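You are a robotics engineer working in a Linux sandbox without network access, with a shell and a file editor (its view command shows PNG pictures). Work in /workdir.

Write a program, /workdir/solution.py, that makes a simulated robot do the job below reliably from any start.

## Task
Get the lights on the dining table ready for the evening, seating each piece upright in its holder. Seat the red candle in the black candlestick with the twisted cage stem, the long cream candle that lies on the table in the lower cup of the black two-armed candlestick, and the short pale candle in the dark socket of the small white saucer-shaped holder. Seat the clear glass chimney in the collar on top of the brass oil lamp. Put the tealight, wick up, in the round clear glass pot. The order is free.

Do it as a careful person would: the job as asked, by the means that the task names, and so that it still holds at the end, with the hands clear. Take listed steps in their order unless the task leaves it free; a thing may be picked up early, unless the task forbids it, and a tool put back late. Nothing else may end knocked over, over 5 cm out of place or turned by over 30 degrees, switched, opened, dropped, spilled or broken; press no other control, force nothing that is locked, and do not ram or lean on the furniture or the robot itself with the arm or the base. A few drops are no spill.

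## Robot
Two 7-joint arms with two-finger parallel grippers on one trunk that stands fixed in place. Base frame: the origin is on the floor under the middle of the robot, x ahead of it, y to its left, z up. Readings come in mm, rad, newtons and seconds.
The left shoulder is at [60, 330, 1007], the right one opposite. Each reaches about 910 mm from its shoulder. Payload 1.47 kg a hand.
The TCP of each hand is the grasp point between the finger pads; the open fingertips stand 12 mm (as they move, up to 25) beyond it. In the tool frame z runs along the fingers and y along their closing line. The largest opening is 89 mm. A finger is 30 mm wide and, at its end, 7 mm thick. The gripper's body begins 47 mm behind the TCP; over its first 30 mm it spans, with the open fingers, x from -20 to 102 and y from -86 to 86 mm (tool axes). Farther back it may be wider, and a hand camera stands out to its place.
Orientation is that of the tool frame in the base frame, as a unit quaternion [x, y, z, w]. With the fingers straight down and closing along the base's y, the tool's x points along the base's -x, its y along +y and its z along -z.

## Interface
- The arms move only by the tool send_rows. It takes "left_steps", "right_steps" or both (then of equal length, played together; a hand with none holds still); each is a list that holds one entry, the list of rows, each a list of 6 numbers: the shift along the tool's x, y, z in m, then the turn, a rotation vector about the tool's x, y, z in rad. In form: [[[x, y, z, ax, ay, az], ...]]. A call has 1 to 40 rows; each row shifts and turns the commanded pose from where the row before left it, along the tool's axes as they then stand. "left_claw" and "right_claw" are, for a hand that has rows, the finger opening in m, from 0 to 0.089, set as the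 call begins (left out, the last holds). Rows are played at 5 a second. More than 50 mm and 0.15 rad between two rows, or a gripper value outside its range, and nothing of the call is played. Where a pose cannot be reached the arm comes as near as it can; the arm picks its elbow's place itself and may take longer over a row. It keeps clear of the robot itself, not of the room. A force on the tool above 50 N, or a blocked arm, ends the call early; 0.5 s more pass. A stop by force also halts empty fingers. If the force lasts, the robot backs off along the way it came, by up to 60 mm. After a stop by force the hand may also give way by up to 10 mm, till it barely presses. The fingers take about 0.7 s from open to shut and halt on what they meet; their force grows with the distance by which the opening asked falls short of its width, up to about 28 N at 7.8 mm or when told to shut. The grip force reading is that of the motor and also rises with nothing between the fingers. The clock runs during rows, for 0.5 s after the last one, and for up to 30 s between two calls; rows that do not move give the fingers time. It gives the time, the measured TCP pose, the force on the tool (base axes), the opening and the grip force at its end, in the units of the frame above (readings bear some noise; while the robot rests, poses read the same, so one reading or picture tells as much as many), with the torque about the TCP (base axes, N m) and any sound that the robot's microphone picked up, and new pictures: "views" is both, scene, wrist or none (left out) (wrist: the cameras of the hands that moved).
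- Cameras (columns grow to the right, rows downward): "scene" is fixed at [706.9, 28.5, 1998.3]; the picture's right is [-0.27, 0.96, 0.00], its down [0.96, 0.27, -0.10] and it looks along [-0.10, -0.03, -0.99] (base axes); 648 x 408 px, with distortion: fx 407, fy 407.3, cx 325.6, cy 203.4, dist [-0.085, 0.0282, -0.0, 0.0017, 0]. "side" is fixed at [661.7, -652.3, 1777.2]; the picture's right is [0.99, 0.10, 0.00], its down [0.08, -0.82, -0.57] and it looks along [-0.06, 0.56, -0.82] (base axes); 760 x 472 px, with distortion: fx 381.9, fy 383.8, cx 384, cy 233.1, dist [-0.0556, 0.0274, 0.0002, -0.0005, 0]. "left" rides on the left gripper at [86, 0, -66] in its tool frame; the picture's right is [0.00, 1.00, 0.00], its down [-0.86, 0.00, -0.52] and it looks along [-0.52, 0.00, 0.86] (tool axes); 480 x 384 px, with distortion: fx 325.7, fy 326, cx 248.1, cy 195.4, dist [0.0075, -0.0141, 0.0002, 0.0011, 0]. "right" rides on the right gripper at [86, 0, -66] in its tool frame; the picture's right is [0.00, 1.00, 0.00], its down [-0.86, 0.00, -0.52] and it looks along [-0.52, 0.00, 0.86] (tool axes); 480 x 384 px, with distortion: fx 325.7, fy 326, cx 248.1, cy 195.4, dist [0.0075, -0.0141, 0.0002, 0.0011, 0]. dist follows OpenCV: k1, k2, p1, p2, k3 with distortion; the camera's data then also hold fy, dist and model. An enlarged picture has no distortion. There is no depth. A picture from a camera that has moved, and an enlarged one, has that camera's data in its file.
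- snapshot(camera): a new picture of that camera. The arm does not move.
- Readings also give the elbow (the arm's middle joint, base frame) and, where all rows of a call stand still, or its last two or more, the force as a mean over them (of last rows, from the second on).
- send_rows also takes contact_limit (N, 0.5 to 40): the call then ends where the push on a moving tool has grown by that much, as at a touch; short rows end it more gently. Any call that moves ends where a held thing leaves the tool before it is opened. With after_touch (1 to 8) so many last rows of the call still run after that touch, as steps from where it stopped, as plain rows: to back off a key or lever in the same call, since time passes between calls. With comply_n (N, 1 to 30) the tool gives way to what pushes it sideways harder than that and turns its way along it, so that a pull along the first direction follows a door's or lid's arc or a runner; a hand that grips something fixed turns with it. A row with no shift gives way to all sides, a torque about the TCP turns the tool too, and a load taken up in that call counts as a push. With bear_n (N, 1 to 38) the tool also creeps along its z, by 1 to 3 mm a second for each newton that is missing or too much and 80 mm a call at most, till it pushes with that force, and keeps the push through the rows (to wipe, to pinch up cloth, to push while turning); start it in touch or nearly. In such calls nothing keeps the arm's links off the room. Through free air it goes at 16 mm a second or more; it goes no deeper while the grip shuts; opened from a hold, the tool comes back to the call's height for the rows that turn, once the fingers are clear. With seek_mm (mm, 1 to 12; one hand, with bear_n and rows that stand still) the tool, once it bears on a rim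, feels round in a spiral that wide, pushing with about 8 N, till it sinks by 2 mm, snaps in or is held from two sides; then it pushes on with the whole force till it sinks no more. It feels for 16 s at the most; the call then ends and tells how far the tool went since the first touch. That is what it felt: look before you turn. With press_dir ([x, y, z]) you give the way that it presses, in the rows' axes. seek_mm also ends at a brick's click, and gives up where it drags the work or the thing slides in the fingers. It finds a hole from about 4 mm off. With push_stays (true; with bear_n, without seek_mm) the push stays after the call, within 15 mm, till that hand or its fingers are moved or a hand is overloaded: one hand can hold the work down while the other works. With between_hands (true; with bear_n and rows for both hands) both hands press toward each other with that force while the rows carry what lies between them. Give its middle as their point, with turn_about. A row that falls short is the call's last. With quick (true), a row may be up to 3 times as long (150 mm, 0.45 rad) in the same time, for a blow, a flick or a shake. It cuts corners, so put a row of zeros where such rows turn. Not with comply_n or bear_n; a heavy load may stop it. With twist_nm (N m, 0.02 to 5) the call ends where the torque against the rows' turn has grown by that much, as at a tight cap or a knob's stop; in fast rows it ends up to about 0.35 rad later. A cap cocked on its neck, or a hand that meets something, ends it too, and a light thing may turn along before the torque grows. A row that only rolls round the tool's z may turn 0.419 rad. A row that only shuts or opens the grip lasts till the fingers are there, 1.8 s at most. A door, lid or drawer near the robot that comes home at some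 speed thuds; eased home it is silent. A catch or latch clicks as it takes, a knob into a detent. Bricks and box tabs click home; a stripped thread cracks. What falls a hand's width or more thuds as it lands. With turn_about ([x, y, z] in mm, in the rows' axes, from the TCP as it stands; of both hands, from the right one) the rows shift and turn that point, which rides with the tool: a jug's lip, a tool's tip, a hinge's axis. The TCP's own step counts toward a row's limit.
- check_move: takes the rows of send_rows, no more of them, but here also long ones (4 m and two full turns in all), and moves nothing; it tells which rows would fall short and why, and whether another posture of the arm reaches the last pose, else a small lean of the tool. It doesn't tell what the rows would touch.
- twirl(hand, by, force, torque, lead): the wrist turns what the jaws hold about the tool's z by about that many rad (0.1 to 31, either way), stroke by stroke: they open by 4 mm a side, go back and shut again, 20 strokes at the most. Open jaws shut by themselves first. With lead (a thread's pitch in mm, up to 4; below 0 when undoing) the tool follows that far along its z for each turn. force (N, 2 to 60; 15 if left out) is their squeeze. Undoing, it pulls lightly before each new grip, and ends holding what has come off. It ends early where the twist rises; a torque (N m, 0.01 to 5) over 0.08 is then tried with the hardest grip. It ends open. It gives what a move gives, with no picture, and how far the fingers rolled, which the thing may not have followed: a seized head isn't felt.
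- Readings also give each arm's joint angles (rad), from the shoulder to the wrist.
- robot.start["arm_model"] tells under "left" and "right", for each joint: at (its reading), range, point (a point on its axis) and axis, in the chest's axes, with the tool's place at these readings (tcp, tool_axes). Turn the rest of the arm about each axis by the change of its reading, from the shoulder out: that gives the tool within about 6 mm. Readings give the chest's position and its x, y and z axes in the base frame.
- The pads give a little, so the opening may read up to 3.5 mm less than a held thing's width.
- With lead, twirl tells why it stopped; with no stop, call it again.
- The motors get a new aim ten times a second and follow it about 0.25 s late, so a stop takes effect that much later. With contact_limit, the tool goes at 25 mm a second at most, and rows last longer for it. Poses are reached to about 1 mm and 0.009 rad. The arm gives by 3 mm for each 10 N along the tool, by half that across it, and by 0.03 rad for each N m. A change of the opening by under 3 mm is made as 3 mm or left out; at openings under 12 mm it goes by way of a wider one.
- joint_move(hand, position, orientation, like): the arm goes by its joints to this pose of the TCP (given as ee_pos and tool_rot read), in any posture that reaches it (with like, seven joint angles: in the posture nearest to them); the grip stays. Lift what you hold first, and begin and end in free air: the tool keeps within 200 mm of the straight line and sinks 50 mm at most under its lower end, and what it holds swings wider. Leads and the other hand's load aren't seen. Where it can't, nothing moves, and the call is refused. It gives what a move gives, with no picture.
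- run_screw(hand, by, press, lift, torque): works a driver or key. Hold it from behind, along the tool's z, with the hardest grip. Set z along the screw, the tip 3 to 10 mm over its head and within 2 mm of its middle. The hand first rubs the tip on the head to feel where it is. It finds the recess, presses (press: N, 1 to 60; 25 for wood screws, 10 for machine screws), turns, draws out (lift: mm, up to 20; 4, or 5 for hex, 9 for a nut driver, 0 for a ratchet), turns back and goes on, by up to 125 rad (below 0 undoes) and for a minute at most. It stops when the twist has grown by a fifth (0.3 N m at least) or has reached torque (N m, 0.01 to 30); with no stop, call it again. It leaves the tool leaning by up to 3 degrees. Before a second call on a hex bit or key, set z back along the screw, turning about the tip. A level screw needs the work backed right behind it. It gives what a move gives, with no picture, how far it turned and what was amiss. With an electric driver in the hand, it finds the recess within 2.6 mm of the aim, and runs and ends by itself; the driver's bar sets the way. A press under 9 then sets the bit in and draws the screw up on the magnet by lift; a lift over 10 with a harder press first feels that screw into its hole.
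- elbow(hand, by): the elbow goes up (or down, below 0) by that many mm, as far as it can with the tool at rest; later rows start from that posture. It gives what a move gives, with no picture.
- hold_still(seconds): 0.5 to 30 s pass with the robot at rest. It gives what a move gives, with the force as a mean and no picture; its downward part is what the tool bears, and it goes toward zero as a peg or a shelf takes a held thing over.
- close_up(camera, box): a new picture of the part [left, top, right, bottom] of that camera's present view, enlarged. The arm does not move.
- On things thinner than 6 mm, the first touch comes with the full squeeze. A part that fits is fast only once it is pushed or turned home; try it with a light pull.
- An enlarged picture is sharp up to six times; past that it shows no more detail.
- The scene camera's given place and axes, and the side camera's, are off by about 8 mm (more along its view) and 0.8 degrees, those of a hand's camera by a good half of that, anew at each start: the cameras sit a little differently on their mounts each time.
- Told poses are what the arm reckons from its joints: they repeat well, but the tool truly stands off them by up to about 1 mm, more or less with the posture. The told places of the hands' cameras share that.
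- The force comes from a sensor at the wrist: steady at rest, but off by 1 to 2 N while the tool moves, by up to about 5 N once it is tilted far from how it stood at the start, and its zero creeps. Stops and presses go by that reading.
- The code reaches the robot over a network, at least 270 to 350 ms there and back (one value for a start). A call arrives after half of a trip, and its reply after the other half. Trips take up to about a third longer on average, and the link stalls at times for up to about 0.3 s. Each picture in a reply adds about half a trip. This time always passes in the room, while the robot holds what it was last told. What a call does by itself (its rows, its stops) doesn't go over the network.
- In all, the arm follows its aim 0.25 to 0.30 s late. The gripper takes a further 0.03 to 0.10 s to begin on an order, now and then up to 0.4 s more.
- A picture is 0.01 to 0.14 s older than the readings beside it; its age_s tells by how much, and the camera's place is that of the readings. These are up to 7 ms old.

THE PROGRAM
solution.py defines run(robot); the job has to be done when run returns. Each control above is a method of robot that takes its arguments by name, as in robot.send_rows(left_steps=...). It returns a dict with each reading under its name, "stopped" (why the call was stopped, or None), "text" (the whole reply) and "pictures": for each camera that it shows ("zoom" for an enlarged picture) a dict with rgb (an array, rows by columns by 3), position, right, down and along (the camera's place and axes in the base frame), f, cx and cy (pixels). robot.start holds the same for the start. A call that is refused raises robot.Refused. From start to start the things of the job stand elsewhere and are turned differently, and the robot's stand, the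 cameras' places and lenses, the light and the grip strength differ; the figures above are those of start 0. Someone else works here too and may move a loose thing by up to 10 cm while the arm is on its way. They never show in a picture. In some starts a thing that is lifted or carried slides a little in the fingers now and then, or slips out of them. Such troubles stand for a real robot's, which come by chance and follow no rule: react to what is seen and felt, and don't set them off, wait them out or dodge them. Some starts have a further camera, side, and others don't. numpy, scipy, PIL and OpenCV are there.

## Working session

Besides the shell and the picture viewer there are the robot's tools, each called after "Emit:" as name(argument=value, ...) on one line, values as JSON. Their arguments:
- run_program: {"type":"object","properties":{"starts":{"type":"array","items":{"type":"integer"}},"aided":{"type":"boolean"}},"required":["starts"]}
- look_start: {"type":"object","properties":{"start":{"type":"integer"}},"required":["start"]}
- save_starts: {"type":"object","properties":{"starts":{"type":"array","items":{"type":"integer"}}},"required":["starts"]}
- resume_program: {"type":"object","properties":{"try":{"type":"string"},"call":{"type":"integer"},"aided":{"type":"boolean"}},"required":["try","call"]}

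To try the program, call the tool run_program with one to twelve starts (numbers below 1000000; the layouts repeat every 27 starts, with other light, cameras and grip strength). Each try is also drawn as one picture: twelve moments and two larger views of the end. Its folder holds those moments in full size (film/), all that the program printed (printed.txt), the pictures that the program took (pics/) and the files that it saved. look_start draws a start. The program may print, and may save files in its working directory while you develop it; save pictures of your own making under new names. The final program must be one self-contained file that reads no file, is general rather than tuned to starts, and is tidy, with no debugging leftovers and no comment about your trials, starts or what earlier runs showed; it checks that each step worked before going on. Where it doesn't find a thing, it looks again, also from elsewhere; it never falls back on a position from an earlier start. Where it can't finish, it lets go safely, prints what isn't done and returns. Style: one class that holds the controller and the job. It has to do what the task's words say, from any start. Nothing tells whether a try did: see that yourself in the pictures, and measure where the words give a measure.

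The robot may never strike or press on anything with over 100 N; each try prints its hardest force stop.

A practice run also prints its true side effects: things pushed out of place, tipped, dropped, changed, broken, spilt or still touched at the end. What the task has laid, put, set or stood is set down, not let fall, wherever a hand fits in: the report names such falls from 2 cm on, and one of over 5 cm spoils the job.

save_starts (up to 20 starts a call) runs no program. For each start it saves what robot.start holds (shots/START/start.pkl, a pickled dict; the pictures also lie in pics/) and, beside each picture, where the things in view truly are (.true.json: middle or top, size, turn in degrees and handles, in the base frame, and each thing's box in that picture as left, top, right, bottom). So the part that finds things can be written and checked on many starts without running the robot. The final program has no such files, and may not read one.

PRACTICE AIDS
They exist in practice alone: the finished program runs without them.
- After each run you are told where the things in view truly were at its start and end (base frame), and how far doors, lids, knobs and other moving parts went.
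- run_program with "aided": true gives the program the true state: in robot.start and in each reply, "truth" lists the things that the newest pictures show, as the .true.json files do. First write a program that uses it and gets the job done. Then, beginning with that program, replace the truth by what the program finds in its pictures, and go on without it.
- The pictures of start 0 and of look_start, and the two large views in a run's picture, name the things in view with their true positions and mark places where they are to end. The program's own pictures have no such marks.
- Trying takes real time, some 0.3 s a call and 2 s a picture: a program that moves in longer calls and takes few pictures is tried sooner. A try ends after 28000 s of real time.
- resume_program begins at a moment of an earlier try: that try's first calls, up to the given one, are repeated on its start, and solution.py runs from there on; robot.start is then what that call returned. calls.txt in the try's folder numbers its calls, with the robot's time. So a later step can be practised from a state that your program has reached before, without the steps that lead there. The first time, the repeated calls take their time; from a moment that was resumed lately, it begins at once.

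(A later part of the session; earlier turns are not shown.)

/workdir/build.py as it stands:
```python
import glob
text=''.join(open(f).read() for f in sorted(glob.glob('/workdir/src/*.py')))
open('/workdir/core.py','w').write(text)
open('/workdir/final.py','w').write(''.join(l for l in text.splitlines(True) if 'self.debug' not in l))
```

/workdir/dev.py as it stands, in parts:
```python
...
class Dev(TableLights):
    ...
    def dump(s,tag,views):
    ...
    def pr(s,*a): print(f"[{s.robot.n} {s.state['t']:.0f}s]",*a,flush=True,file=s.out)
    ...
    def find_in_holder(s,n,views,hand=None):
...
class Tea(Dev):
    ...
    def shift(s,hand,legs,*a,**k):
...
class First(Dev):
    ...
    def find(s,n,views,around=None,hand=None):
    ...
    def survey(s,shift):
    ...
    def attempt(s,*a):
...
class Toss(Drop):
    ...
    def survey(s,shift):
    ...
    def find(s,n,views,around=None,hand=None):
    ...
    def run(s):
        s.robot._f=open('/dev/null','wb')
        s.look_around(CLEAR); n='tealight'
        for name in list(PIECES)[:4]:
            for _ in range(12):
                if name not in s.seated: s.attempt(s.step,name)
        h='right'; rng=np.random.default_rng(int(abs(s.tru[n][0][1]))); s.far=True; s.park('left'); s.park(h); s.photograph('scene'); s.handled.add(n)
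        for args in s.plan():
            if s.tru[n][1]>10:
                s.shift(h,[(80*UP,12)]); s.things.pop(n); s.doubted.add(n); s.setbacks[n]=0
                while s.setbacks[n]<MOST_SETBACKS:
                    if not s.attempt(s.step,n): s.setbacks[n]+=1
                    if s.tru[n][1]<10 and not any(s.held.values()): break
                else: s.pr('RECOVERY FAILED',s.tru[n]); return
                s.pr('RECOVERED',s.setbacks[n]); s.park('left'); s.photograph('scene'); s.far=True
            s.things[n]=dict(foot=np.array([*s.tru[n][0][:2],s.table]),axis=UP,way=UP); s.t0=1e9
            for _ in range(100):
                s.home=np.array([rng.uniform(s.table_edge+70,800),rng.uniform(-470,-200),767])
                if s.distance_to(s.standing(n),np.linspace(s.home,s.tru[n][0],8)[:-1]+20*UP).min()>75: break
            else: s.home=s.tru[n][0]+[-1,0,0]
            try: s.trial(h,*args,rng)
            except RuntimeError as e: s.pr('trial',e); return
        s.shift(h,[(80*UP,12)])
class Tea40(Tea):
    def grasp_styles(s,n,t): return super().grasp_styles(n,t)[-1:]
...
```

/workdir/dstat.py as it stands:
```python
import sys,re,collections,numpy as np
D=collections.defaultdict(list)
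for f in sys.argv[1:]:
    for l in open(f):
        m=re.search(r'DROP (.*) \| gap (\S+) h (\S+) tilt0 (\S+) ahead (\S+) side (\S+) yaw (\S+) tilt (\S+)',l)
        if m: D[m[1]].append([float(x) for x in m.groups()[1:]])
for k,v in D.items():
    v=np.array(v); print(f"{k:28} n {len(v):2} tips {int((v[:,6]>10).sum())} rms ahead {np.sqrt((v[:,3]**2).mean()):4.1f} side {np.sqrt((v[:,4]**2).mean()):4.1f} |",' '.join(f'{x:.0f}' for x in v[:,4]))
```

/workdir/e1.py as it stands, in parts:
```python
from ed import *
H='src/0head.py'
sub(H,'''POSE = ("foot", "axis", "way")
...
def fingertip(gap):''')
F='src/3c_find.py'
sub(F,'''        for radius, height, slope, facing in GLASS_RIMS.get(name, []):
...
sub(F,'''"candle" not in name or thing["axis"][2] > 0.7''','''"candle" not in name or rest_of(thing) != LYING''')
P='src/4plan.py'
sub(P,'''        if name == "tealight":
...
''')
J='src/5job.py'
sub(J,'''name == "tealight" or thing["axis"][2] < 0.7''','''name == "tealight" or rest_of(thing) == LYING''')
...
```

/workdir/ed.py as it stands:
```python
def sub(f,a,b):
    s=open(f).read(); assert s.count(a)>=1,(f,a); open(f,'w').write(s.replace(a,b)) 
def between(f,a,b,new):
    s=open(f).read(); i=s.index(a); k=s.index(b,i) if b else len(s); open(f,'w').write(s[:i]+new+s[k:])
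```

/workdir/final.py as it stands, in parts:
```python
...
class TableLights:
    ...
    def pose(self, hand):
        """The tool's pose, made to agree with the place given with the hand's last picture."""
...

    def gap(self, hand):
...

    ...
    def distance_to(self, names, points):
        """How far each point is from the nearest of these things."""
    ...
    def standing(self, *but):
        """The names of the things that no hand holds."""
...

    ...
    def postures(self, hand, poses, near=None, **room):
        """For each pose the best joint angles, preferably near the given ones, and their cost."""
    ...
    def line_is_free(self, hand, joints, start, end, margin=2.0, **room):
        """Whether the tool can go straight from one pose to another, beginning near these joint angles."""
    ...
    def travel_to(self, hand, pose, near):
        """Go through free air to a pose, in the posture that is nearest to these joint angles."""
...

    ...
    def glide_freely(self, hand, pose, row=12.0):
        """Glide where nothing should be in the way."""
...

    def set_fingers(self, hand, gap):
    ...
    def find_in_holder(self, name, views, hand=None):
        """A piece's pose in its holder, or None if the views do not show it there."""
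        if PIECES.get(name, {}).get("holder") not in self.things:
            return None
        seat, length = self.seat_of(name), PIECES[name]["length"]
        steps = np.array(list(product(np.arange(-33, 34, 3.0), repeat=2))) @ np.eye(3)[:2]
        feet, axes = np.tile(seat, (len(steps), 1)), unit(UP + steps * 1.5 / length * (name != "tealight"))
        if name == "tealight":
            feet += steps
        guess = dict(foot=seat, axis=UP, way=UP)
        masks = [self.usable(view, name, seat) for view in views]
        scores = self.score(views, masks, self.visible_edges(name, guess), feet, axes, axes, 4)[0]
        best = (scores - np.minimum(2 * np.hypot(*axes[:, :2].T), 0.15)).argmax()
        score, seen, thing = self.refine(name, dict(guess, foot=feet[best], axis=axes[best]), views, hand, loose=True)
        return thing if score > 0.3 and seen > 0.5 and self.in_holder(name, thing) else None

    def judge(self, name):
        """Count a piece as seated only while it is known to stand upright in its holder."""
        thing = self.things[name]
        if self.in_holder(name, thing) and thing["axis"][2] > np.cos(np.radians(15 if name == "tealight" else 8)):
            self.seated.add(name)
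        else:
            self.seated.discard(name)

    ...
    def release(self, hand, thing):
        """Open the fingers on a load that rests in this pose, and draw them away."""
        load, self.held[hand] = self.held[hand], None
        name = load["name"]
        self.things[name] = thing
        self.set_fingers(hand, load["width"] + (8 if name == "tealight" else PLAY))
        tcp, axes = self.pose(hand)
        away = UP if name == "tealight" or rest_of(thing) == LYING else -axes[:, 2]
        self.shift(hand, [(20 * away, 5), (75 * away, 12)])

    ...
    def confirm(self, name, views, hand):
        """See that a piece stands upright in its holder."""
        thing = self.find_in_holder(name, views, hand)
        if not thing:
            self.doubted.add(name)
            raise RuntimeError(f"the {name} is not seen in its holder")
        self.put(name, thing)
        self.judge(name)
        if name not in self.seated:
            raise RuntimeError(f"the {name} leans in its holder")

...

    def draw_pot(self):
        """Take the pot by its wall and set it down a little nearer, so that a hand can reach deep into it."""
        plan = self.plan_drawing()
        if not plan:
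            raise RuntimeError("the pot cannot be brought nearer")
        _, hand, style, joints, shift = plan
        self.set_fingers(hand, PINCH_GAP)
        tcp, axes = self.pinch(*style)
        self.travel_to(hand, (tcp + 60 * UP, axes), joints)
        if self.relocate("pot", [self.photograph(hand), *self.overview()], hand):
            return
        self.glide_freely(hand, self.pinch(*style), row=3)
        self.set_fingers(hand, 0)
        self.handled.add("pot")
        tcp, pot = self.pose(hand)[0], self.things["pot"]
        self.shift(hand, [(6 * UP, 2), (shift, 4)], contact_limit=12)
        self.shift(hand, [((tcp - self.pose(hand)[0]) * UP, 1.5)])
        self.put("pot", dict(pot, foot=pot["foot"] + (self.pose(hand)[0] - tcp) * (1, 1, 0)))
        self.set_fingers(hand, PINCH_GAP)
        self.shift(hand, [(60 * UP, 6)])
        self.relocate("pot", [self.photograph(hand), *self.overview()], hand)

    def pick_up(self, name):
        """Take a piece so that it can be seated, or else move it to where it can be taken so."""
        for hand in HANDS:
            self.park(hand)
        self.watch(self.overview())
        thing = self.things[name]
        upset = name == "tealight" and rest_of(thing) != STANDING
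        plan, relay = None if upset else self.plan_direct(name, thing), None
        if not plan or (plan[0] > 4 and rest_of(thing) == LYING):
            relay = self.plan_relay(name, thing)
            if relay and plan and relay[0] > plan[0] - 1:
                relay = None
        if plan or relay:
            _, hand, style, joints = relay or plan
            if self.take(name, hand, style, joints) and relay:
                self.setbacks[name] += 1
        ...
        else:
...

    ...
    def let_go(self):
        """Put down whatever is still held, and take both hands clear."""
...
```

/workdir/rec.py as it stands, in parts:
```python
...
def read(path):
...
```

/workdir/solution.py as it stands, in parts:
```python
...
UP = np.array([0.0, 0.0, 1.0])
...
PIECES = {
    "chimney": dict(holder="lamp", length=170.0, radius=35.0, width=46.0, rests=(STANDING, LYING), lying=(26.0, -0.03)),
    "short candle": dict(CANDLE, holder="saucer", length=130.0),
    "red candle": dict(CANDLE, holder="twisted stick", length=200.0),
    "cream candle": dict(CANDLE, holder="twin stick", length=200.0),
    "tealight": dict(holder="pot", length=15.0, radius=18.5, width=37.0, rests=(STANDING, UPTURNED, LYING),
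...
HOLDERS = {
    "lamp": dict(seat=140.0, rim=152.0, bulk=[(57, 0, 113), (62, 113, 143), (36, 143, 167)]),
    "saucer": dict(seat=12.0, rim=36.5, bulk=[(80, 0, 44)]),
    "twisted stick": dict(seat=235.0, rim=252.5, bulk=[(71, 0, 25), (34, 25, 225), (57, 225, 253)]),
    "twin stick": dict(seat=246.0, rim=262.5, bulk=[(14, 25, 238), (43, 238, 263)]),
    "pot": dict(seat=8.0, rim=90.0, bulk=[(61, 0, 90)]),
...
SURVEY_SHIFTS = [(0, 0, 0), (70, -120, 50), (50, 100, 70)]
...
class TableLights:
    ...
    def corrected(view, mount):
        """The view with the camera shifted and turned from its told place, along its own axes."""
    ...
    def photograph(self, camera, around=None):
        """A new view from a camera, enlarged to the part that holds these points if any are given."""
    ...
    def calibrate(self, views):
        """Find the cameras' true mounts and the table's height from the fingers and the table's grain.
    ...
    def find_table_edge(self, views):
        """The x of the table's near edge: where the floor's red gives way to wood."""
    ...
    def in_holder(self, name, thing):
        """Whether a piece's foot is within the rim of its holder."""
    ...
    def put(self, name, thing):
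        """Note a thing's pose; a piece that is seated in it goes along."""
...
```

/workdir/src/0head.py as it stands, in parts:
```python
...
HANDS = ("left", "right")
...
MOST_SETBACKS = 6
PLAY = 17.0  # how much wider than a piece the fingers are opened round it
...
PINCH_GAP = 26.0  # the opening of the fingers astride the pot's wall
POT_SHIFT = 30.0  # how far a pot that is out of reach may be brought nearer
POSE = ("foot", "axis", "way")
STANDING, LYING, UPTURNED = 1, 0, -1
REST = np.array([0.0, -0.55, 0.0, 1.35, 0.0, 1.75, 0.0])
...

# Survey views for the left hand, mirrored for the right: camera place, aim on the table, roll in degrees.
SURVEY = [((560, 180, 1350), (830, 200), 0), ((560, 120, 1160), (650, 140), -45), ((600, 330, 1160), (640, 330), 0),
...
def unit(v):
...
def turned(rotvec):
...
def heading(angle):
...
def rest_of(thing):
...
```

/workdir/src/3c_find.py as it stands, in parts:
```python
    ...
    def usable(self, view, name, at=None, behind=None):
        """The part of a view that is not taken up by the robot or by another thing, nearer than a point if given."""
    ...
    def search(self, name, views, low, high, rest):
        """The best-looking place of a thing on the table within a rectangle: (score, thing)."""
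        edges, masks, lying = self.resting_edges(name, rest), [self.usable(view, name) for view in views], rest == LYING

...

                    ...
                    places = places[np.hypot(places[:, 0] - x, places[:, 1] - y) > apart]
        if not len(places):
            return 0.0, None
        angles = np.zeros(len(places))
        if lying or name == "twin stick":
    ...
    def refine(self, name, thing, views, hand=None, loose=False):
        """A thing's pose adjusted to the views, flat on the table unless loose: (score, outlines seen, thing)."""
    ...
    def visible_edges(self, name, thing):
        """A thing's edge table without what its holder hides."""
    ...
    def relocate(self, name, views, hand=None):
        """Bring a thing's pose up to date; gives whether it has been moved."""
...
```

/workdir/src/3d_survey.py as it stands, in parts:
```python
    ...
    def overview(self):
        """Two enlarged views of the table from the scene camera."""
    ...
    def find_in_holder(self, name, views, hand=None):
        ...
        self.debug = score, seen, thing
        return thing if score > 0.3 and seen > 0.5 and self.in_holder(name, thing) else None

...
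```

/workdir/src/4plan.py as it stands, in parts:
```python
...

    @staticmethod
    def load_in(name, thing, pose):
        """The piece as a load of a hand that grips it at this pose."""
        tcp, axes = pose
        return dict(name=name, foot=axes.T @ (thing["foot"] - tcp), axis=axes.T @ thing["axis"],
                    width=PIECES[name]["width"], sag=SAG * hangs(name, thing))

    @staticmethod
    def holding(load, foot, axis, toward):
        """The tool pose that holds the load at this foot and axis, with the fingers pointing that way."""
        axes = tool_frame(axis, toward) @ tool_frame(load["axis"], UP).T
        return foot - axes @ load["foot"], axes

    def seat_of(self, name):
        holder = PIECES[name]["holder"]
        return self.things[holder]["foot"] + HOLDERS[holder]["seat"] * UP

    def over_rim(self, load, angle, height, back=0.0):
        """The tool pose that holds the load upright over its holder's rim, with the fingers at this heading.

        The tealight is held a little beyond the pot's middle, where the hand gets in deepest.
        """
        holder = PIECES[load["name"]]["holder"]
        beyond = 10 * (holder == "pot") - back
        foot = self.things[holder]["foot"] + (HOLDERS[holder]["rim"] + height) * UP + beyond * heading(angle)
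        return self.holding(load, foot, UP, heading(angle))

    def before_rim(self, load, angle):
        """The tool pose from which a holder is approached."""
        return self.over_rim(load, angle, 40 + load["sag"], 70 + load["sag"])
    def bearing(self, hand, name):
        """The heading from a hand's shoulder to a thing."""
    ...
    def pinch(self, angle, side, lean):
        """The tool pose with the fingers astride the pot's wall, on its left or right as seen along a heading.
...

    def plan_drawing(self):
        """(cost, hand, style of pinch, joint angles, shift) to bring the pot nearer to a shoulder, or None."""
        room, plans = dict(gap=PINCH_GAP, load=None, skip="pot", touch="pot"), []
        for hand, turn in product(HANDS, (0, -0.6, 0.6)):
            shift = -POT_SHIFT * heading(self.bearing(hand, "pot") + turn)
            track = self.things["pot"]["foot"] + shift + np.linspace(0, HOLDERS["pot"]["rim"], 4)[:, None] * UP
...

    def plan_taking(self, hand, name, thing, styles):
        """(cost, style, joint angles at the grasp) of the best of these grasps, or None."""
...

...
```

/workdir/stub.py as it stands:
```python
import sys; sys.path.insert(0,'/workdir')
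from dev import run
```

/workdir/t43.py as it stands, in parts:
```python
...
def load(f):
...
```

```bash
cd /workdir && python3 - <<'E'
from ed import *
sub('src/3d_survey.py','''        return thing if score > 0.3 and seen > 0.5 and self.in_holder(name, thing) else None''','''        clear = 0.7 if name == "tealight" else 0.3
        return thing if score > clear and seen > 0.5 and self.in_holder(name, thing) else None''')
s=open('dev.py').read()
s=s.replace('class Tea40(Tea):','''class InPot(Toss):
    """Resumed just after the tealight has been let go in the pot."""
    def __init__(s,robot):
        st=pickle.load(open('/workdir/shots/177/start.pkl','rb')); robot.start={**st,**{k:v for k,v in robot.start.items() if k!='pictures'}}; super().__init__(robot)
    def run(s):
        n='tealight'; W=[s.photograph('right'),*s.overview()]; s.shift('right',[(150*UP,15)]); s.shift('right',[(np.array([-250.,-50,60]),25)])
        V=s.calibrate(s.survey(SURVEY_SHIFTS[0])); s.table_edge=s.find_table_edge(V); W=[s.corrected(v,s.mounts[v['camera']]) for v in W]
        for h in HOLDERS: s.put(h,s.find(h,V)[1])
        s.pr(s.things['pot'],s.tru)
        for U,h in ((W,'right'),(V,None)): s.find_in_holder(n,U,h); s.pr(s.debug)
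        pickle.dump(dict(views=[{**{k:x for k,x in v.items() if k!='log'},'rgb':v['rgb'].round().astype(np.uint8)} for v in W+V],tru=dict(s.tru),
                state={k:getattr(s,k) for k in ('things','held','mounts','bias','table','table_edge','seated','setbacks','doubted','handled')}),open('inpot.pkl','wb'))
class Tea40(Tea):''')
open('dev.py','w').write(s)
E
python3 build.py; echo InPot > mode.txt; cp stub.py solution.py
```

```text
(no output)
```

Emit:
resume_program(try="runs/035_start177", call=277, aided=true)

```text
start 177: the program ran to its end; ended at 606 s after 34 calls; force stops 0; side effects: tealight tipped; picture: runs/040_start177/film.png
truly, at the start (base frame, mm): spare candle middle [580.0, -120.0, 770.0], turned 180.0 degrees; twisted candlestick socket top [860.0, 200.0, 995.0], turned 180.0 degrees; spare candle middle [660.0, -200.0, 770.0], turned 180.0 degrees; twin candlestick low socket top [834.0, 18.0, 1006.0], turned 180.0 degrees; candle middle [590.0, 245.0, 770.0], turned 180.0 degrees; chamberstick socket top [710.0, 140.0, 772.0], turned 120.0 degrees; lamp chimney middle [588.0, 71.0, 845.0], turned -171.0 degrees; lamp gallery top [740.0, -100.0, 900.0], turned 180.0 degrees; tealight middle [646.0, -440.0, 767.0], turned 7.0 degrees; glass pot top [947.0, -209.0, 768.0], turned -5.0 degrees
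truly, at the end (base frame, mm): spare candle middle [860.0, 199.0, 1095.0], turned 55.0 degrees; twisted candlestick socket top [860.0, 200.0, 995.0], turned 180.0 degrees; spare candle middle [834.0, 18.0, 1106.0], turned 42.0 degrees; twin candlestick low socket top [834.0, 18.0, 1006.0], turned 180.0 degrees; candle middle [710.0, 140.0, 837.0], turned 20.0 degrees; chamberstick socket top [710.0, 140.0, 772.0], turned 120.0 degrees; lamp chimney middle [740.0, -100.0, 985.0], turned 140.0 degrees; lamp gallery top [740.0, -100.0, 900.0], turned 180.0 degrees; tealight middle [906.0, -190.0, 787.0], turned 34.0 degrees; glass pot top [911.0, -213.0, 768.0], turned -11.0 degrees
truly, parts that move: lamp wick wheel turns from 0 (shut) to 90 (open) degrees: 0 at the start, 0 to 0 on the way, 0 at the end
```

```bash
cd /workdir && cp solution_v34.py solution.py; d=$(ls -d runs/*_start177* | tail -1); echo $d; cut -c1-400 $d/dev.txt
```

```text
runs/040_start177
[34 605s] {'foot': array([ 910.49, -212.48,  759.8 ]), 'axis': array([0., 0., 1.]), 'way': array([ 1., -0.,  0.])} {'cream candle': (array([ 834.,   18., 1106.]), 0, 42.0), 'twisted stick': (array([860., 200., 995.]), 0, 180.0), 'twin stick': (array([ 834.,   18., 1006.]), 0, 180.0), 'short candle': (array([710., 140., 837.]), 0, 20.0), 'saucer': (array([710., 140., 772.]), 0, 120.0), 'chimney': (
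[34 605s]  in_holder tealight False 0.42 3.0 [-3.92 18.37 -2.21] [0.03 0.01] (array([ 906., -190.,  787.]), 90, 34.0)
[34 605s] (np.float64(0.4188402306799795), np.float64(3.0), {'foot': array([ 906.56, -194.11,  765.59]), 'axis': array([0.03, 0.01, 1.  ]), 'way': array([0.03, 0.01, 1.  ])})
[34 605s] (np.float64(0.34033641644886564), np.float64(6.588235294117647), {'foot': array([ 905.4 , -189.02,  771.17]), 'axis': array([ 0.01, -0.02,  1.  ]), 'way': array([ 0.01, -0.02,  1.  ])})
```

```bash
cd /workdir && python3 - <<'E'
s=open('dev.py').read()
s=s.replace("        for name in list(PIECES)[:4]:\n            for _ in range(12):","        for name in list(PIECES)[:4] if s.first else ():\n            for _ in range(12):")
s=s.replace("class InPot(Toss):","class Toss2(Toss): first=False\nToss.first=True\nclass InPot(Toss):")
s=s.replace("rng.uniform(s.table_edge+70,800),rng.uniform(-470,-200)","rng.uniform(s.table_edge+70,760),rng.uniform(-490,-330)")
open('dev.py','w').write(s)
E
echo "[(52,al,-11,24,how) for _ in range(8) for al,how in ((5,('a',37.2)),(5,('a',38)),(5,('a',34.4,37.5)),(5,('twirl',2)),(10,('w',8)),(5,('w',8)))]" > drops.txt; echo Toss2 > mode.txt; cp stub.py solution.py
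```

```text
(no output)
```

Emit:
run_program(starts=[1015,141], aided=true)

```text
start 1015: the program ran to its end; ended at 826 s after 433 calls; force stops 0; side effects: tealight tipped; picture: runs/041_start1015/film.png
truly, at the start (base frame, mm): spare candle middle [580.0, -20.0, 770.0], turned 180.0 degrees; twisted candlestick socket top [860.0, 300.0, 995.0], turned 180.0 degrees; spare candle middle [660.0, -100.0, 770.0], turned 180.0 degrees; twin candlestick low socket top [834.0, 118.0, 1006.0], turned 180.0 degrees; candle middle [590.0, 345.0, 770.0], turned 180.0 degrees; chamberstick socket top [710.0, 240.0, 772.0], turned 120.0 degrees; lamp chimney middle [657.0, 99.0, 845.0], turned -10.0 degrees; lamp gallery top [740.0, 0.0, 900.0], turned 180.0 degrees; tealight middle [693.0, -382.0, 767.0], turned 24.0 degrees; glass pot top [811.0, -148.0, 768.0], turned 108.0 degrees
truly, at the end (base frame, mm): 
truly, parts that move: lamp wick wheel turns from 0 (shut) to 90 (open) degrees: 0 at the start, 0 to 0 on the way, 0 at the end

start 141: the program ran to its end; ended at 763 s after 424 calls; force stops 0; side effects: none; picture: runs/041_start141/film.png
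truly, at the start (base frame, mm): spare candle middle [580.0, -20.0, 770.0], turned 180.0 degrees; twisted candlestick socket top [860.0, 300.0, 995.0], turned 180.0 degrees; spare candle middle [660.0, -100.0, 770.0], turned 180.0 degrees; twin candlestick low socket top [834.0, 118.0, 1006.0], turned 180.0 degrees; candle middle [590.0, 345.0, 770.0], turned 180.0 degrees; chamberstick socket top [710.0, 240.0, 772.0], turned 120.0 degrees; lamp chimney middle [586.0, 230.0, 845.0], turned -172.0 degrees; lamp gallery top [740.0, 0.0, 900.0], turned 180.0 degrees; tealight middle [811.0, -431.0, 767.0], turned -86.0 degrees; glass pot top [793.0, -188.0, 768.0], turned -69.0 degrees
truly, at the end (base frame, mm): spare candle middle [580.0, -20.0, 770.0], turned 180.0 degrees; twisted candlestick socket top [860.0, 300.0, 995.0], turned 180.0 degrees; spare candle middle [660.0, -100.0, 770.0], turned 180.0 degrees; twin candlestick low socket top [834.0, 118.0, 1006.0], turned 180.0 degrees; candle middle [590.0, 345.0, 770.0], turned 180.0 degrees; chamberstick socket top [710.0, 240.0, 772.0], turned 120.0 degrees; lamp chimney middle [586.0, 230.0, 845.0], turned -172.0 degrees; lamp gallery top [740.0, 0.0, 900.0], turned 180.0 degrees; tealight middle [739.0, -387.0, 767.0], turned -23.0 degrees; glass pot top [793.0, -188.0, 768.0], turned -69.0 degrees; glass pot middle [793.0, -188.0, 805.0], turned -69.0 degrees; oil lamp middle [740.0, 0.0, 841.0], turned 180.0 degrees; tall candlestick middle [1036.0, -690.0, 1056.0], turned 180.0 degrees; lamp wick wheel middle [740.0, 52.0, 888.0], turned to 0.0 degrees (shut 0.0, open 90.0)
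truly, parts that move: lamp wick wheel turns from 0 (shut) to 90 (open) degrees: 0 at the start, 0 to 0 on the way, 0 at the end
```

```bash
cd /workdir && cp solution_v34.py solution.py; python3 dstat.py runs/041_*/dev.txt | sort; for d in runs/041_*; do echo == $d; grep -E "  find|RECOV|!!|trial|missed|take tealight" $d/dev.txt | cut -c1-170; done
```

```text
52 10 -11 24 w_8             n 14 tips 1 rms ahead  6.9 side  6.9 | 0 -1 10 19 3 0 -2 3 -4 4 2 -3 1 12
52 5 -11 24 a_34.4_37.5_fell n 14 tips 0 rms ahead  2.8 side  5.3 | -1 -2 -1 1 5 8 10 0 -2 4 11 -0 -5 -5
52 5 -11 24 a_37.2_fell      n 13 tips 0 rms ahead  2.2 side  7.1 | 2 -1 1 -3 2 -16 -4 -8 13 1 -5 -10 -3
52 5 -11 24 a_37.2_held      n  1 tips 0 rms ahead  0.0 side  0.0 | 0
52 5 -11 24 a_38_fell        n 14 tips 0 rms ahead  3.8 side  8.4 | -1 -3 0 2 -0 1 3 8 0 1 -28 -7 -4 -4
52 5 -11 24 twirl_2          n 14 tips 0 rms ahead  2.7 side  5.6 | 4 -0 -5 -1 10 -4 6 -1 -0 4 -10 2 6 10
52 5 -11 24 w_8              n 13 tips 0 rms ahead  5.8 side  9.7 | -1 5 -19 -0 0 -1 -6 25 6 1 -2 -9 2
== runs/041_start1015
[249 461s]   find tealight 0.84 (array([ 690.17, -411.  ,  778.8 ]), array([-0.44,  0.9 ,  0.  ])) (array([ 688., -413.,  779.]), 90, -152.0)
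[251 461s] take tealight right 25.0 7.5 180.0 [-0.05  0.66  0.02  1.71 -0.67  0.67 -1.55]
[268 535s] RECOVERED 1
[371 712s] missed
[376 721s] missed
[381 730s] missed
[386 739s] missed
[391 748s] missed
[396 757s] missed
[401 766s] missed
[406 776s] missed
[411 785s] missed
[416 794s] missed
[421 802s] missed
[426 812s] missed
[431 822s] missed
== runs/041_start141
```

```bash
cd /workdir && python3 - <<'E'
from ed import *
sub('src/0head.py','''POSE = (''','''POT_TILT = 0.6  # how far the pot is tilted, in rad, to topple a tealight that stands on its edge in it
POSE = (''')
sub('src/3c_find.py','''        """The best-looking place of a thing on the table within a rectangle: (score, thing)."""''','''        """The best-looking place of a thing within a rectangle of the table or in the pot: (score, thing)."""''')
sub('src/3c_find.py','''        if not len(places):
            return 0.0, None
''','''        if name == "tealight" and "pot" in self.things:
            places = np.vstack([places, self.seat_of(name) + AROUND[np.linalg.norm(AROUND, axis=1) < 38]])
        if not len(places):
            return 0.0, None
''')
sub('src/0head.py','''# Survey views for the left hand''','''# Level offsets from a seat, at which a piece is looked for.
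AROUND = np.array(list(product(np.arange(-36, 37, 3.0), np.arange(-36, 37, 3.0), [0])))

# Survey views for the left hand''')
between('src/3d_survey.py','''        seat, length = self.seat_of(name), PIECES[name]["length"]
''','''    def judge(''','''        seat = self.seat_of(name)
        if name == "tealight":
            thing = self.find(name, views, seat, hand)[1]
            return thing if thing and self.in_holder(name, thing) else None
        feet, axes = np.tile(seat, (len(AROUND), 1)), unit(UP + 1.5 * AROUND / PIECES[name]["length"])
        guess = dict(foot=seat, axis=UP, way=UP)
        masks = [self.usable(view, name, seat) for view in views]
        scores = self.score(views, masks, self.visible_edges(name, guess), feet, axes, axes, 4)[0]
        best = (scores - np.minimum(2 * np.hypot(*axes[:, :2].T), 0.15)).argmax()
        score, seen, thing = self.refine(name, dict(guess, axis=axes[best]), views, hand, loose=True)
        self.debug = score, seen, thing
        return thing if score > 0.3 and seen > 0.5 and self.in_holder(name, thing) else None

''')
sub('src/3d_survey.py','''np.cos(np.radians(15 if name == "tealight" else 8))''','''np.cos(np.radians(8))''')
between('src/4plan.py','''    def plan_drawing(self):''','''    def plan_taking(''','''    @staticmethod
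    def swung(pose, pivot, twist):
        """A tool pose turned about a point."""
        return pivot + turned(twist) @ (pose[0] - pivot), turned(twist) @ pose[1]

    def plan_pinching(self, moves):
        """(cost, style of pinch, joint angles, move) for the best of these moves of the pot, or None.

        A move is (hand, cost, shift, twist about the pot's middle after the shift).
        """
        room, plans = dict(gap=PINCH_GAP, load=None, skip="pot", touch="pot"), []
        for move in moves:
            hand, extra, shift, twist = move
            middle = self.things["pot"]["foot"] + shift + HOLDERS["pot"]["rim"] / 2 * UP
            track = middle + np.linspace(-0.5, 0.5, 4)[:, None] * HOLDERS["pot"]["rim"] * turned(twist)[:, 2]
            if self.distance_to(self.standing("pot", "tealight" * twist.any()), track).min() < 64:
                continue
            styles = [(self.bearing(hand, "pot") + side * swing, side, lean)
                      for side, swing, lean in product((1, -1), (0, 0.25, 0.5), np.radians([30, 40, 50]))]
            poses = [self.pinch(*style) for style in styles]
            joints, cost = self.postures(hand, poses, REST, **room)
            for style, (tcp, axes), near, price in zip(styles, poses, joints, cost):
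                ends = [(tcp + way, axes) for way in (60 * UP, shift, shift + 60 * UP)]
                ends.append(self.swung(ends[1], middle, twist))
                if np.isfinite(price) and all(self.line_is_free(hand, near, (tcp, axes), end, **room) for end in ends):
                    plans.append((price + extra, style, near, move))
        return min(plans, key=lambda plan: plan[0], default=None)

''')
sub('src/4plan.py','''self.standing("pot", "tealight" * twist.any())''','''self.standing("pot", *inside)''')
sub('src/4plan.py','''        room, plans = dict(gap=PINCH_GAP, load=None, skip="pot", touch="pot"), []
        for move in moves:''','''        room, plans = dict(gap=PINCH_GAP, load=None, skip="pot", touch="pot"), []
        inside = ["tealight"] * self.in_holder("tealight", self.things["tealight"])
        for move in moves:''')
between('src/5job.py','''    def draw_pot(self):''','''    def pick_up(''','''    def move_pot(self, moves):
        """Take the pot by its wall, make the best of these moves with it, and set it down level."""
        plan = self.plan_pinching(moves)
        if not plan:
            raise RuntimeError("no hand can move the pot")
        _, style, joints, (hand, _, shift, twist) = plan
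        self.set_fingers(hand, PINCH_GAP)
        tcp, axes = self.pinch(*style)
        self.travel_to(hand, (tcp + 60 * UP, axes), joints)
        if self.relocate("pot", [self.photograph(hand), *self.overview()], hand):
            return
        self.glide_freely(hand, self.pinch(*style), row=3)
        self.set_fingers(hand, 0)
        self.handled.add("pot")
        tcp, pot = self.pose(hand)[0], self.things["pot"]
        if not self.shift(hand, [(6 * UP, 2), (shift, 4)], contact_limit=12) and twist.any():
            level, middle = self.pose(hand), pot["foot"] + shift + HOLDERS["pot"]["rim"] / 2 * UP
            self.glide(hand, self.swung(level, middle, twist), row=5, contact_limit=12)
            self.glide(hand, level, row=3)
        self.shift(hand, [((tcp - self.pose(hand)[0]) * UP, 1.5)])
        self.put("pot", dict(pot, foot=pot["foot"] + (self.pose(hand)[0] - tcp) * (1, 1, 0)))
        self.set_fingers(hand, PINCH_GAP)
        self.shift(hand, [(60 * UP, 6)])
        views = [self.photograph(hand), *self.overview()]
        self.relocate("pot", views, hand)
        if twist.any():
            self.confirm("tealight", views, hand)

    def draw_pot(self):
        """Set the pot a little nearer, so that a hand can reach deep into it."""
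        self.move_pot([(hand, 5 * abs(turn), -POT_SHIFT * heading(self.bearing(hand, "pot") + turn), np.zeros(3))
                       for hand, turn in product(HANDS, (0, -0.6, 0.6))])

    def tilt_pot(self):
        """Make a tealight that stands on its edge in the pot fall on its bottom."""
        tealight = self.things["tealight"]
        self.setbacks["tealight"] += 1
        if rest_of(tealight) != LYING:
            raise RuntimeError("the tealight lies upside down in the pot")
        self.move_pot([(hand, 0, 24 * UP, POT_TILT * np.cross(tealight["axis"], UP)) for hand in HANDS])

''')
sub('src/5job.py','''        upset = name == "tealight" and rest_of(thing) != STANDING
''','''        upset = name == "tealight" and rest_of(thing) != STANDING
        if upset and self.in_holder(name, thing):
            self.tilt_pot()
            return
''')
sub('src/5job.py','''        self.set_fingers(hand, load["width"] + (8 if name == "tealight" else PLAY))
''','''        for play in (-2, 1.2, 8) if name == "tealight" else (PLAY,):
            self.set_fingers(hand, load["width"] + play)
''')
sub('src/5job.py','''        """Open the fingers on a load that rests in this pose, and draw them away."""''','''        """Open the fingers on a load that is to rest in this pose, and draw them away.

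        The tealight is still short of the pot's floor, so the grip on it is eased first, lest it be flicked.
        """''')
sub('src/5job.py','''f"the {name} leans in its holder"''','''f"the {name} is not upright in its holder"''')
s=open('dev.py').read()
s=s.replace('class Tea40(Tea):','''class Tilt(InPot):
    def glide(s,hand,pose,*a,**k):
        r=super().glide(hand,pose,*a,**k); s.pr('   glide',s.gap(hand),s.state[hand+'_contact_force'],s.tru.get('pot'),s.tru.get('tealight')); return r
    def plan_pinching(s,m):
        r=super().plan_pinching(m); s.pr('pinch',r); return r
    def run(s):
        n='tealight'; D=pickle.load(open('/workdir/runs/040_start177/inpot.pkl','rb'))
        for k,v in D['state'].items(): setattr(s,k,v)
        s.seated=set(PIECES)-{n}; s.doubted=set(); s.handled=set(PIECES)|{'pot'}
        for p in s.seated: s.things[p]=dict(foot=s.seat_of(p),axis=UP,way=UP)
        s.things[n]=dict(foot=s.seat_of(n),axis=UP,way=UP)
        s.attempt(s.confirm,n,[s.photograph('right'),*s.overview()],'right'); s.pr(s.things.get(n),s.doubted,s.tru[n])
        while n not in s.seated and s.setbacks[n]<MOST_SETBACKS:
            if not s.attempt(s.step,n): s.setbacks[n]+=1
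        s.let_go(); print(s.seated,s.tru[n])
class Tea40(Tea):''')
open('dev.py','w').write(s)
E
sed -i 's/\["tealight"\] \* self.in_holder("tealight", self.things\["tealight"\])/["tealight"] if self.in_holder("tealight", self.things["tealight"]) else []/' src/4plan.py; python3 build.py; sed -n '/def find_in_holder/,/def watch/p' final.py; echo Tilt > mode.txt; cp stub.py solution.py
```

```text
    def find_in_holder(self, name, views, hand=None):
        """A piece's pose in its holder, or None if the views do not show it there."""
        if PIECES.get(name, {}).get("holder") not in self.things:
            return None
        seat = self.seat_of(name)
        if name == "tealight":
            thing = self.find(name, views, seat, hand)[1]
            return thing if thing and self.in_holder(name, thing) else None
        feet, axes = np.tile(seat, (len(AROUND), 1)), unit(UP + 1.5 * AROUND / PIECES[name]["length"])
        guess = dict(foot=seat, axis=UP, way=UP)
        masks = [self.usable(view, name, seat) for view in views]
        scores = self.score(views, masks, self.visible_edges(name, guess), feet, axes, axes, 4)[0]
        best = (scores - np.minimum(2 * np.hypot(*axes[:, :2].T), 0.15)).argmax()
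        score, seen, thing = self.refine(name, dict(guess, axis=axes[best]), views, hand, loose=True)
        return thing if score > 0.3 and seen > 0.5 and self.in_holder(name, thing) else None

    def judge(self, name):
        """Count a piece as seated only while it is known to stand upright in its holder."""
        thing = self.things[name]
        if self.in_holder(name, thing) and thing["axis"][2] > np.cos(np.radians(8)):
            self.seated.add(name)
        else:
            self.seated.discard(name)

    def watch(self, views):
```

Emit:
resume_program(try="runs/035_start177", call=277, aided=true)

```text
start 177: the program ran to its end; ended at 689 s after 67 calls; force stops 0; side effects: tealight tipped; picture: runs/042_start177/film.png
truly, at the start (base frame, mm): spare candle middle [580.0, -120.0, 770.0], turned 180.0 degrees; twisted candlestick socket top [860.0, 200.0, 995.0], turned 180.0 degrees; spare candle middle [660.0, -200.0, 770.0], turned 180.0 degrees; twin candlestick low socket top [834.0, 18.0, 1006.0], turned 180.0 degrees; candle middle [590.0, 245.0, 770.0], turned 180.0 degrees; chamberstick socket top [710.0, 140.0, 772.0], turned 120.0 degrees; lamp chimney middle [588.0, 71.0, 845.0], turned -171.0 degrees; lamp gallery top [740.0, -100.0, 900.0], turned 180.0 degrees; tealight middle [646.0, -440.0, 767.0], turned 7.0 degrees; glass pot top [947.0, -209.0, 768.0], turned -5.0 degrees
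truly, at the end (base frame, mm): spare candle middle [860.0, 199.0, 1095.0], turned 55.0 degrees; twisted candlestick socket top [860.0, 200.0, 995.0], turned 180.0 degrees; spare candle middle [834.0, 18.0, 1106.0], turned 42.0 degrees; twin candlestick low socket top [834.0, 18.0, 1006.0], turned 180.0 degrees; candle middle [710.0, 140.0, 837.0], turned 20.0 degrees; chamberstick socket top [710.0, 140.0, 772.0], turned 120.0 degrees; lamp chimney middle [740.0, -100.0, 985.0], turned 140.0 degrees; lamp gallery top [740.0, -100.0, 900.0], turned 180.0 degrees; tealight middle [905.0, -267.0, 786.0], turned 158.0 degrees; glass pot top [913.0, -235.0, 768.0], turned -22.0 degrees
truly, parts that move: lamp wick wheel turns from 0 (shut) to 90 (open) degrees: 0 at the start, 0 to 0 on the way, 0 at the end
Setback: the tealight is not upright in its holder
Setback: the tealight is not upright in its holder
Setback: the tealight is not upright in its holder
Setback: the tealight is not upright in its holder
{'chimney', 'red candle', 'short candle', 'cream candle'} (array([ 905., -267.,  786.]), 90, 158.0)
```

```bash
cd /workdir && cp solution_v34.py solution.py; d=$(ls -d runs/*_start177* | tail -1); echo $d; cut -c1-260 $d/dev.txt | sed 's/np.float64//g;s/array//g'
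```

```text
runs/042_start177
[3 550s] {'foot': ([ 909.86, -195.28,  786.3 ]), 'axis': ([-0.51,  0.86,  0.  ]), 'way': ([-0.51,  0.86,  0.  ])} set() (([ 906., -190.,  787.]), 90, 34.0)
[6 557s] pinch ((1.08683844525696), ((0.13732175021143844), -1, (0.5235987755982988)), ([-0.11,  1.2 ,  0.39,  1.06,  0.26, -0.12, -0.51]), ('right', 0, ([ 0.,  0., 24.]), ([ 0.51,  0.31, -0.  ])))
[14 566s]  relocate pot False [0.62 1.88] (([-0.5,  0.8, -0.2]), 0)
[15 574s]    glide 26.0 [0.2, -0.5, 0.7] (([ 911., -213.,  768.]), 0, -11.0) (([ 906., -190.,  787.]), 90, 34.0)
[17 578s]   TRUTH moved tealight [ 905. -193.  788.] [ 898. -199.  816.] 89 36.0
[17 578s]   TRUTH moved pot [ 910. -216.  769.] [ 910. -216.  797.] 0 -9.0
[18 581s]   TRUTH moved tealight [ 898. -199.  816.] [ 905. -237.  799.] 63 -99.0
[18 581s]   TRUTH moved pot [ 910. -216.  797.] [ 900. -200.  801.] 0 -4.0
[18 581s]    glide 11.2 [0.4, -1.1, -2.8] (([ 900., -200.,  801.]), 0, -4.0) (([ 905., -237.,  799.]), 63, -99.0)
[19 585s]   TRUTH moved tealight [ 905. -237.  799.] [ 912. -250.  816.] 89 176.0
[19 585s]   TRUTH moved pot [ 900. -200.  801.] [ 910. -216.  798.] 0 -9.0
[19 585s]    glide 11.2 [0.3, -0.8, -2.5] (([ 910., -216.,  798.]), 0, -9.0) (([ 912., -250.,  816.]), 89, 176.0)
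[20 590s]   TRUTH moved tealight [ 912. -250.  816.] [ 911. -250.  787.] 89 176.0
[20 590s]   TRUTH moved pot [ 910. -216.  798.] [ 909. -216.  769.] 0 -9.0
[25 594s]  relocate pot False [0.6  1.95] (([-0.6,  0.2, -0.2]), 0)
[25 594s] !! tealight the tealight is not upright in its holder
[29 603s] pinch ((0.9079289049395094), ((-0.3673313263714161), -1, (0.8726646259971648)), ([ 0.19,  1.02, -0.16,  1.1 , -0.27,  0.37,  0.79]), ('right', 0, ([ 0.,  0., 24.]), ([ 0.6 , -0.03,  0.  ])))
[34 610s]  relocate pot False [0.64 2.18] (([ 0. ,  0.5, -0.2]), 0)
[35 616s]    glide 25.5 [0.4, -0.6, 0.7] (([ 909., -217.,  768.]), 0, -9.0) (([ 912., -250.,  786.]), 90, 174.0)
[36 618s]   TRUTH moved tealight [ 912. -250.  786.] [ 910. -257.  786.] 89 158.0
[36 618s]   TRUTH moved pot [ 909. -217.  768.] [ 916. -226.  769.] 0 -21.0
[37 621s]   TRUTH moved tealight [ 910. -257.  786.] [ 898. -252.  815.] 90 156.0
[37 621s]   TRUTH moved pot [ 916. -226.  769.] [ 916. -227.  797.] 0 -21.0
[38 624s]   TRUTH moved tealight [ 898. -252.  815.] [ 901. -243.  795.] 51 170.0
[38 624s]   TRUTH moved pot [ 916. -227.  797.] [ 918. -207.  797.] 0 -18.0
[38 624s]    glide 2.8 [-0.3, -1.2, -2.8] (([ 918., -207.,  797.]), 0, -18.0) (([ 901., -243.,  795.]), 51, 170.0)
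[39 628s]   TRUTH moved tealight [ 901. -243.  795.] [ 900. -257.  815.] 90 159.0
[39 628s]   TRUTH moved pot [ 918. -207.  797.] [ 915. -228.  797.] 0 -21.0
[39 628s]    glide 2.8 [0.5, -0.5, -2.6] (([ 915., -228.,  797.]), 0, -21.0) (([ 900., -257.,  815.]), 90, 159.0)
[40 633s]   TRUTH moved tealight [ 900. -257.  815.] [ 908. -259.  787.] 90 159.0
[40 633s]   TRUTH moved pot [ 915. -228.  797.] [ 916. -227.  769.] 0 -21.0
[45 637s]  relocate pot False [0.74 2.14] (([-2.8,  5.7, -0.2]), 0)
[45 637s] !! tealight the tealight is not upright in its holder
[48 644s] pinch ((0.9657258905882358), ((-0.37444838676222947), -1, (0.6981317007977318)), ([ 0.17,  1.03, -0.19,  1.14, -0.78,  0.22,  1.29]), ('right', 0, ([ 0.,  0., 24.]), ([ 0.57, -0.18,  0.  ])))
[54 652s]  relocate pot False [0.64 2.02] (([-1. ,  1. , -0.2]), 0)
[55 659s]    glide 26.0 [0.5, -0.6, 0.6] (([ 916., -228.,  768.]), 0, -21.0) (([ 908., -259.,  786.]), 90, 159.0)
[56 661s]   TRUTH moved tealight [ 908. -259.  786.] [ 907. -265.  787.] 89 158.0
[56 661s]   TRUTH moved pot [ 916. -228.  768.] [ 915. -233.  769.] 0 -22.0
[57 663s]   TRUTH moved tealight [ 907. -265.  787.] [ 906. -266.  816.] 90 158.0
[57 663s]   TRUTH moved pot [ 915. -233.  769.] [ 914. -235.  797.] 0 -22.0
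[58 666s]   TRUTH moved tealight [ 906. -266.  816.] [ 910. -254.  795.] 49 -174.0
[58 666s]   TRUTH moved pot [ 914. -235.  797.] [ 920. -216.  799.] 0 -21.0
[58 666s]    glide 2.8 [0.7, -0.5, -2.3] (([ 920., -216.,  799.]), 0, -21.0) (([ 910., -254.,  795.]), 49, -174.0)
[59 670s]   TRUTH moved tealight [ 910. -254.  795.] [ 905. -266.  815.] 90 158.0
[59 670s]   TRUTH moved pot [ 920. -216.  799.] [ 913. -234.  797.] 0 -22.0
[59 670s]    glide 2.8 [0.5, -0.5, -2.4] (([ 913., -234.,  797.]), 0, -22.0) (([ 905., -266.,  815.]), 90, 158.0)
[60 675s]   TRUTH moved tealight [ 905. -266.  815.] [ 904. -266.  786.] 90 158.0
[60 675s]   TRUTH moved pot [ 913. -234.  797.] [ 913. -235.  768.] 0 -22.0
[65 680s]  relocate pot False [0.71 1.96] (([-1.7,  0.1, -0.2]), 0)
[65 680s] !! tealight the tealight is not upright in its holder
```

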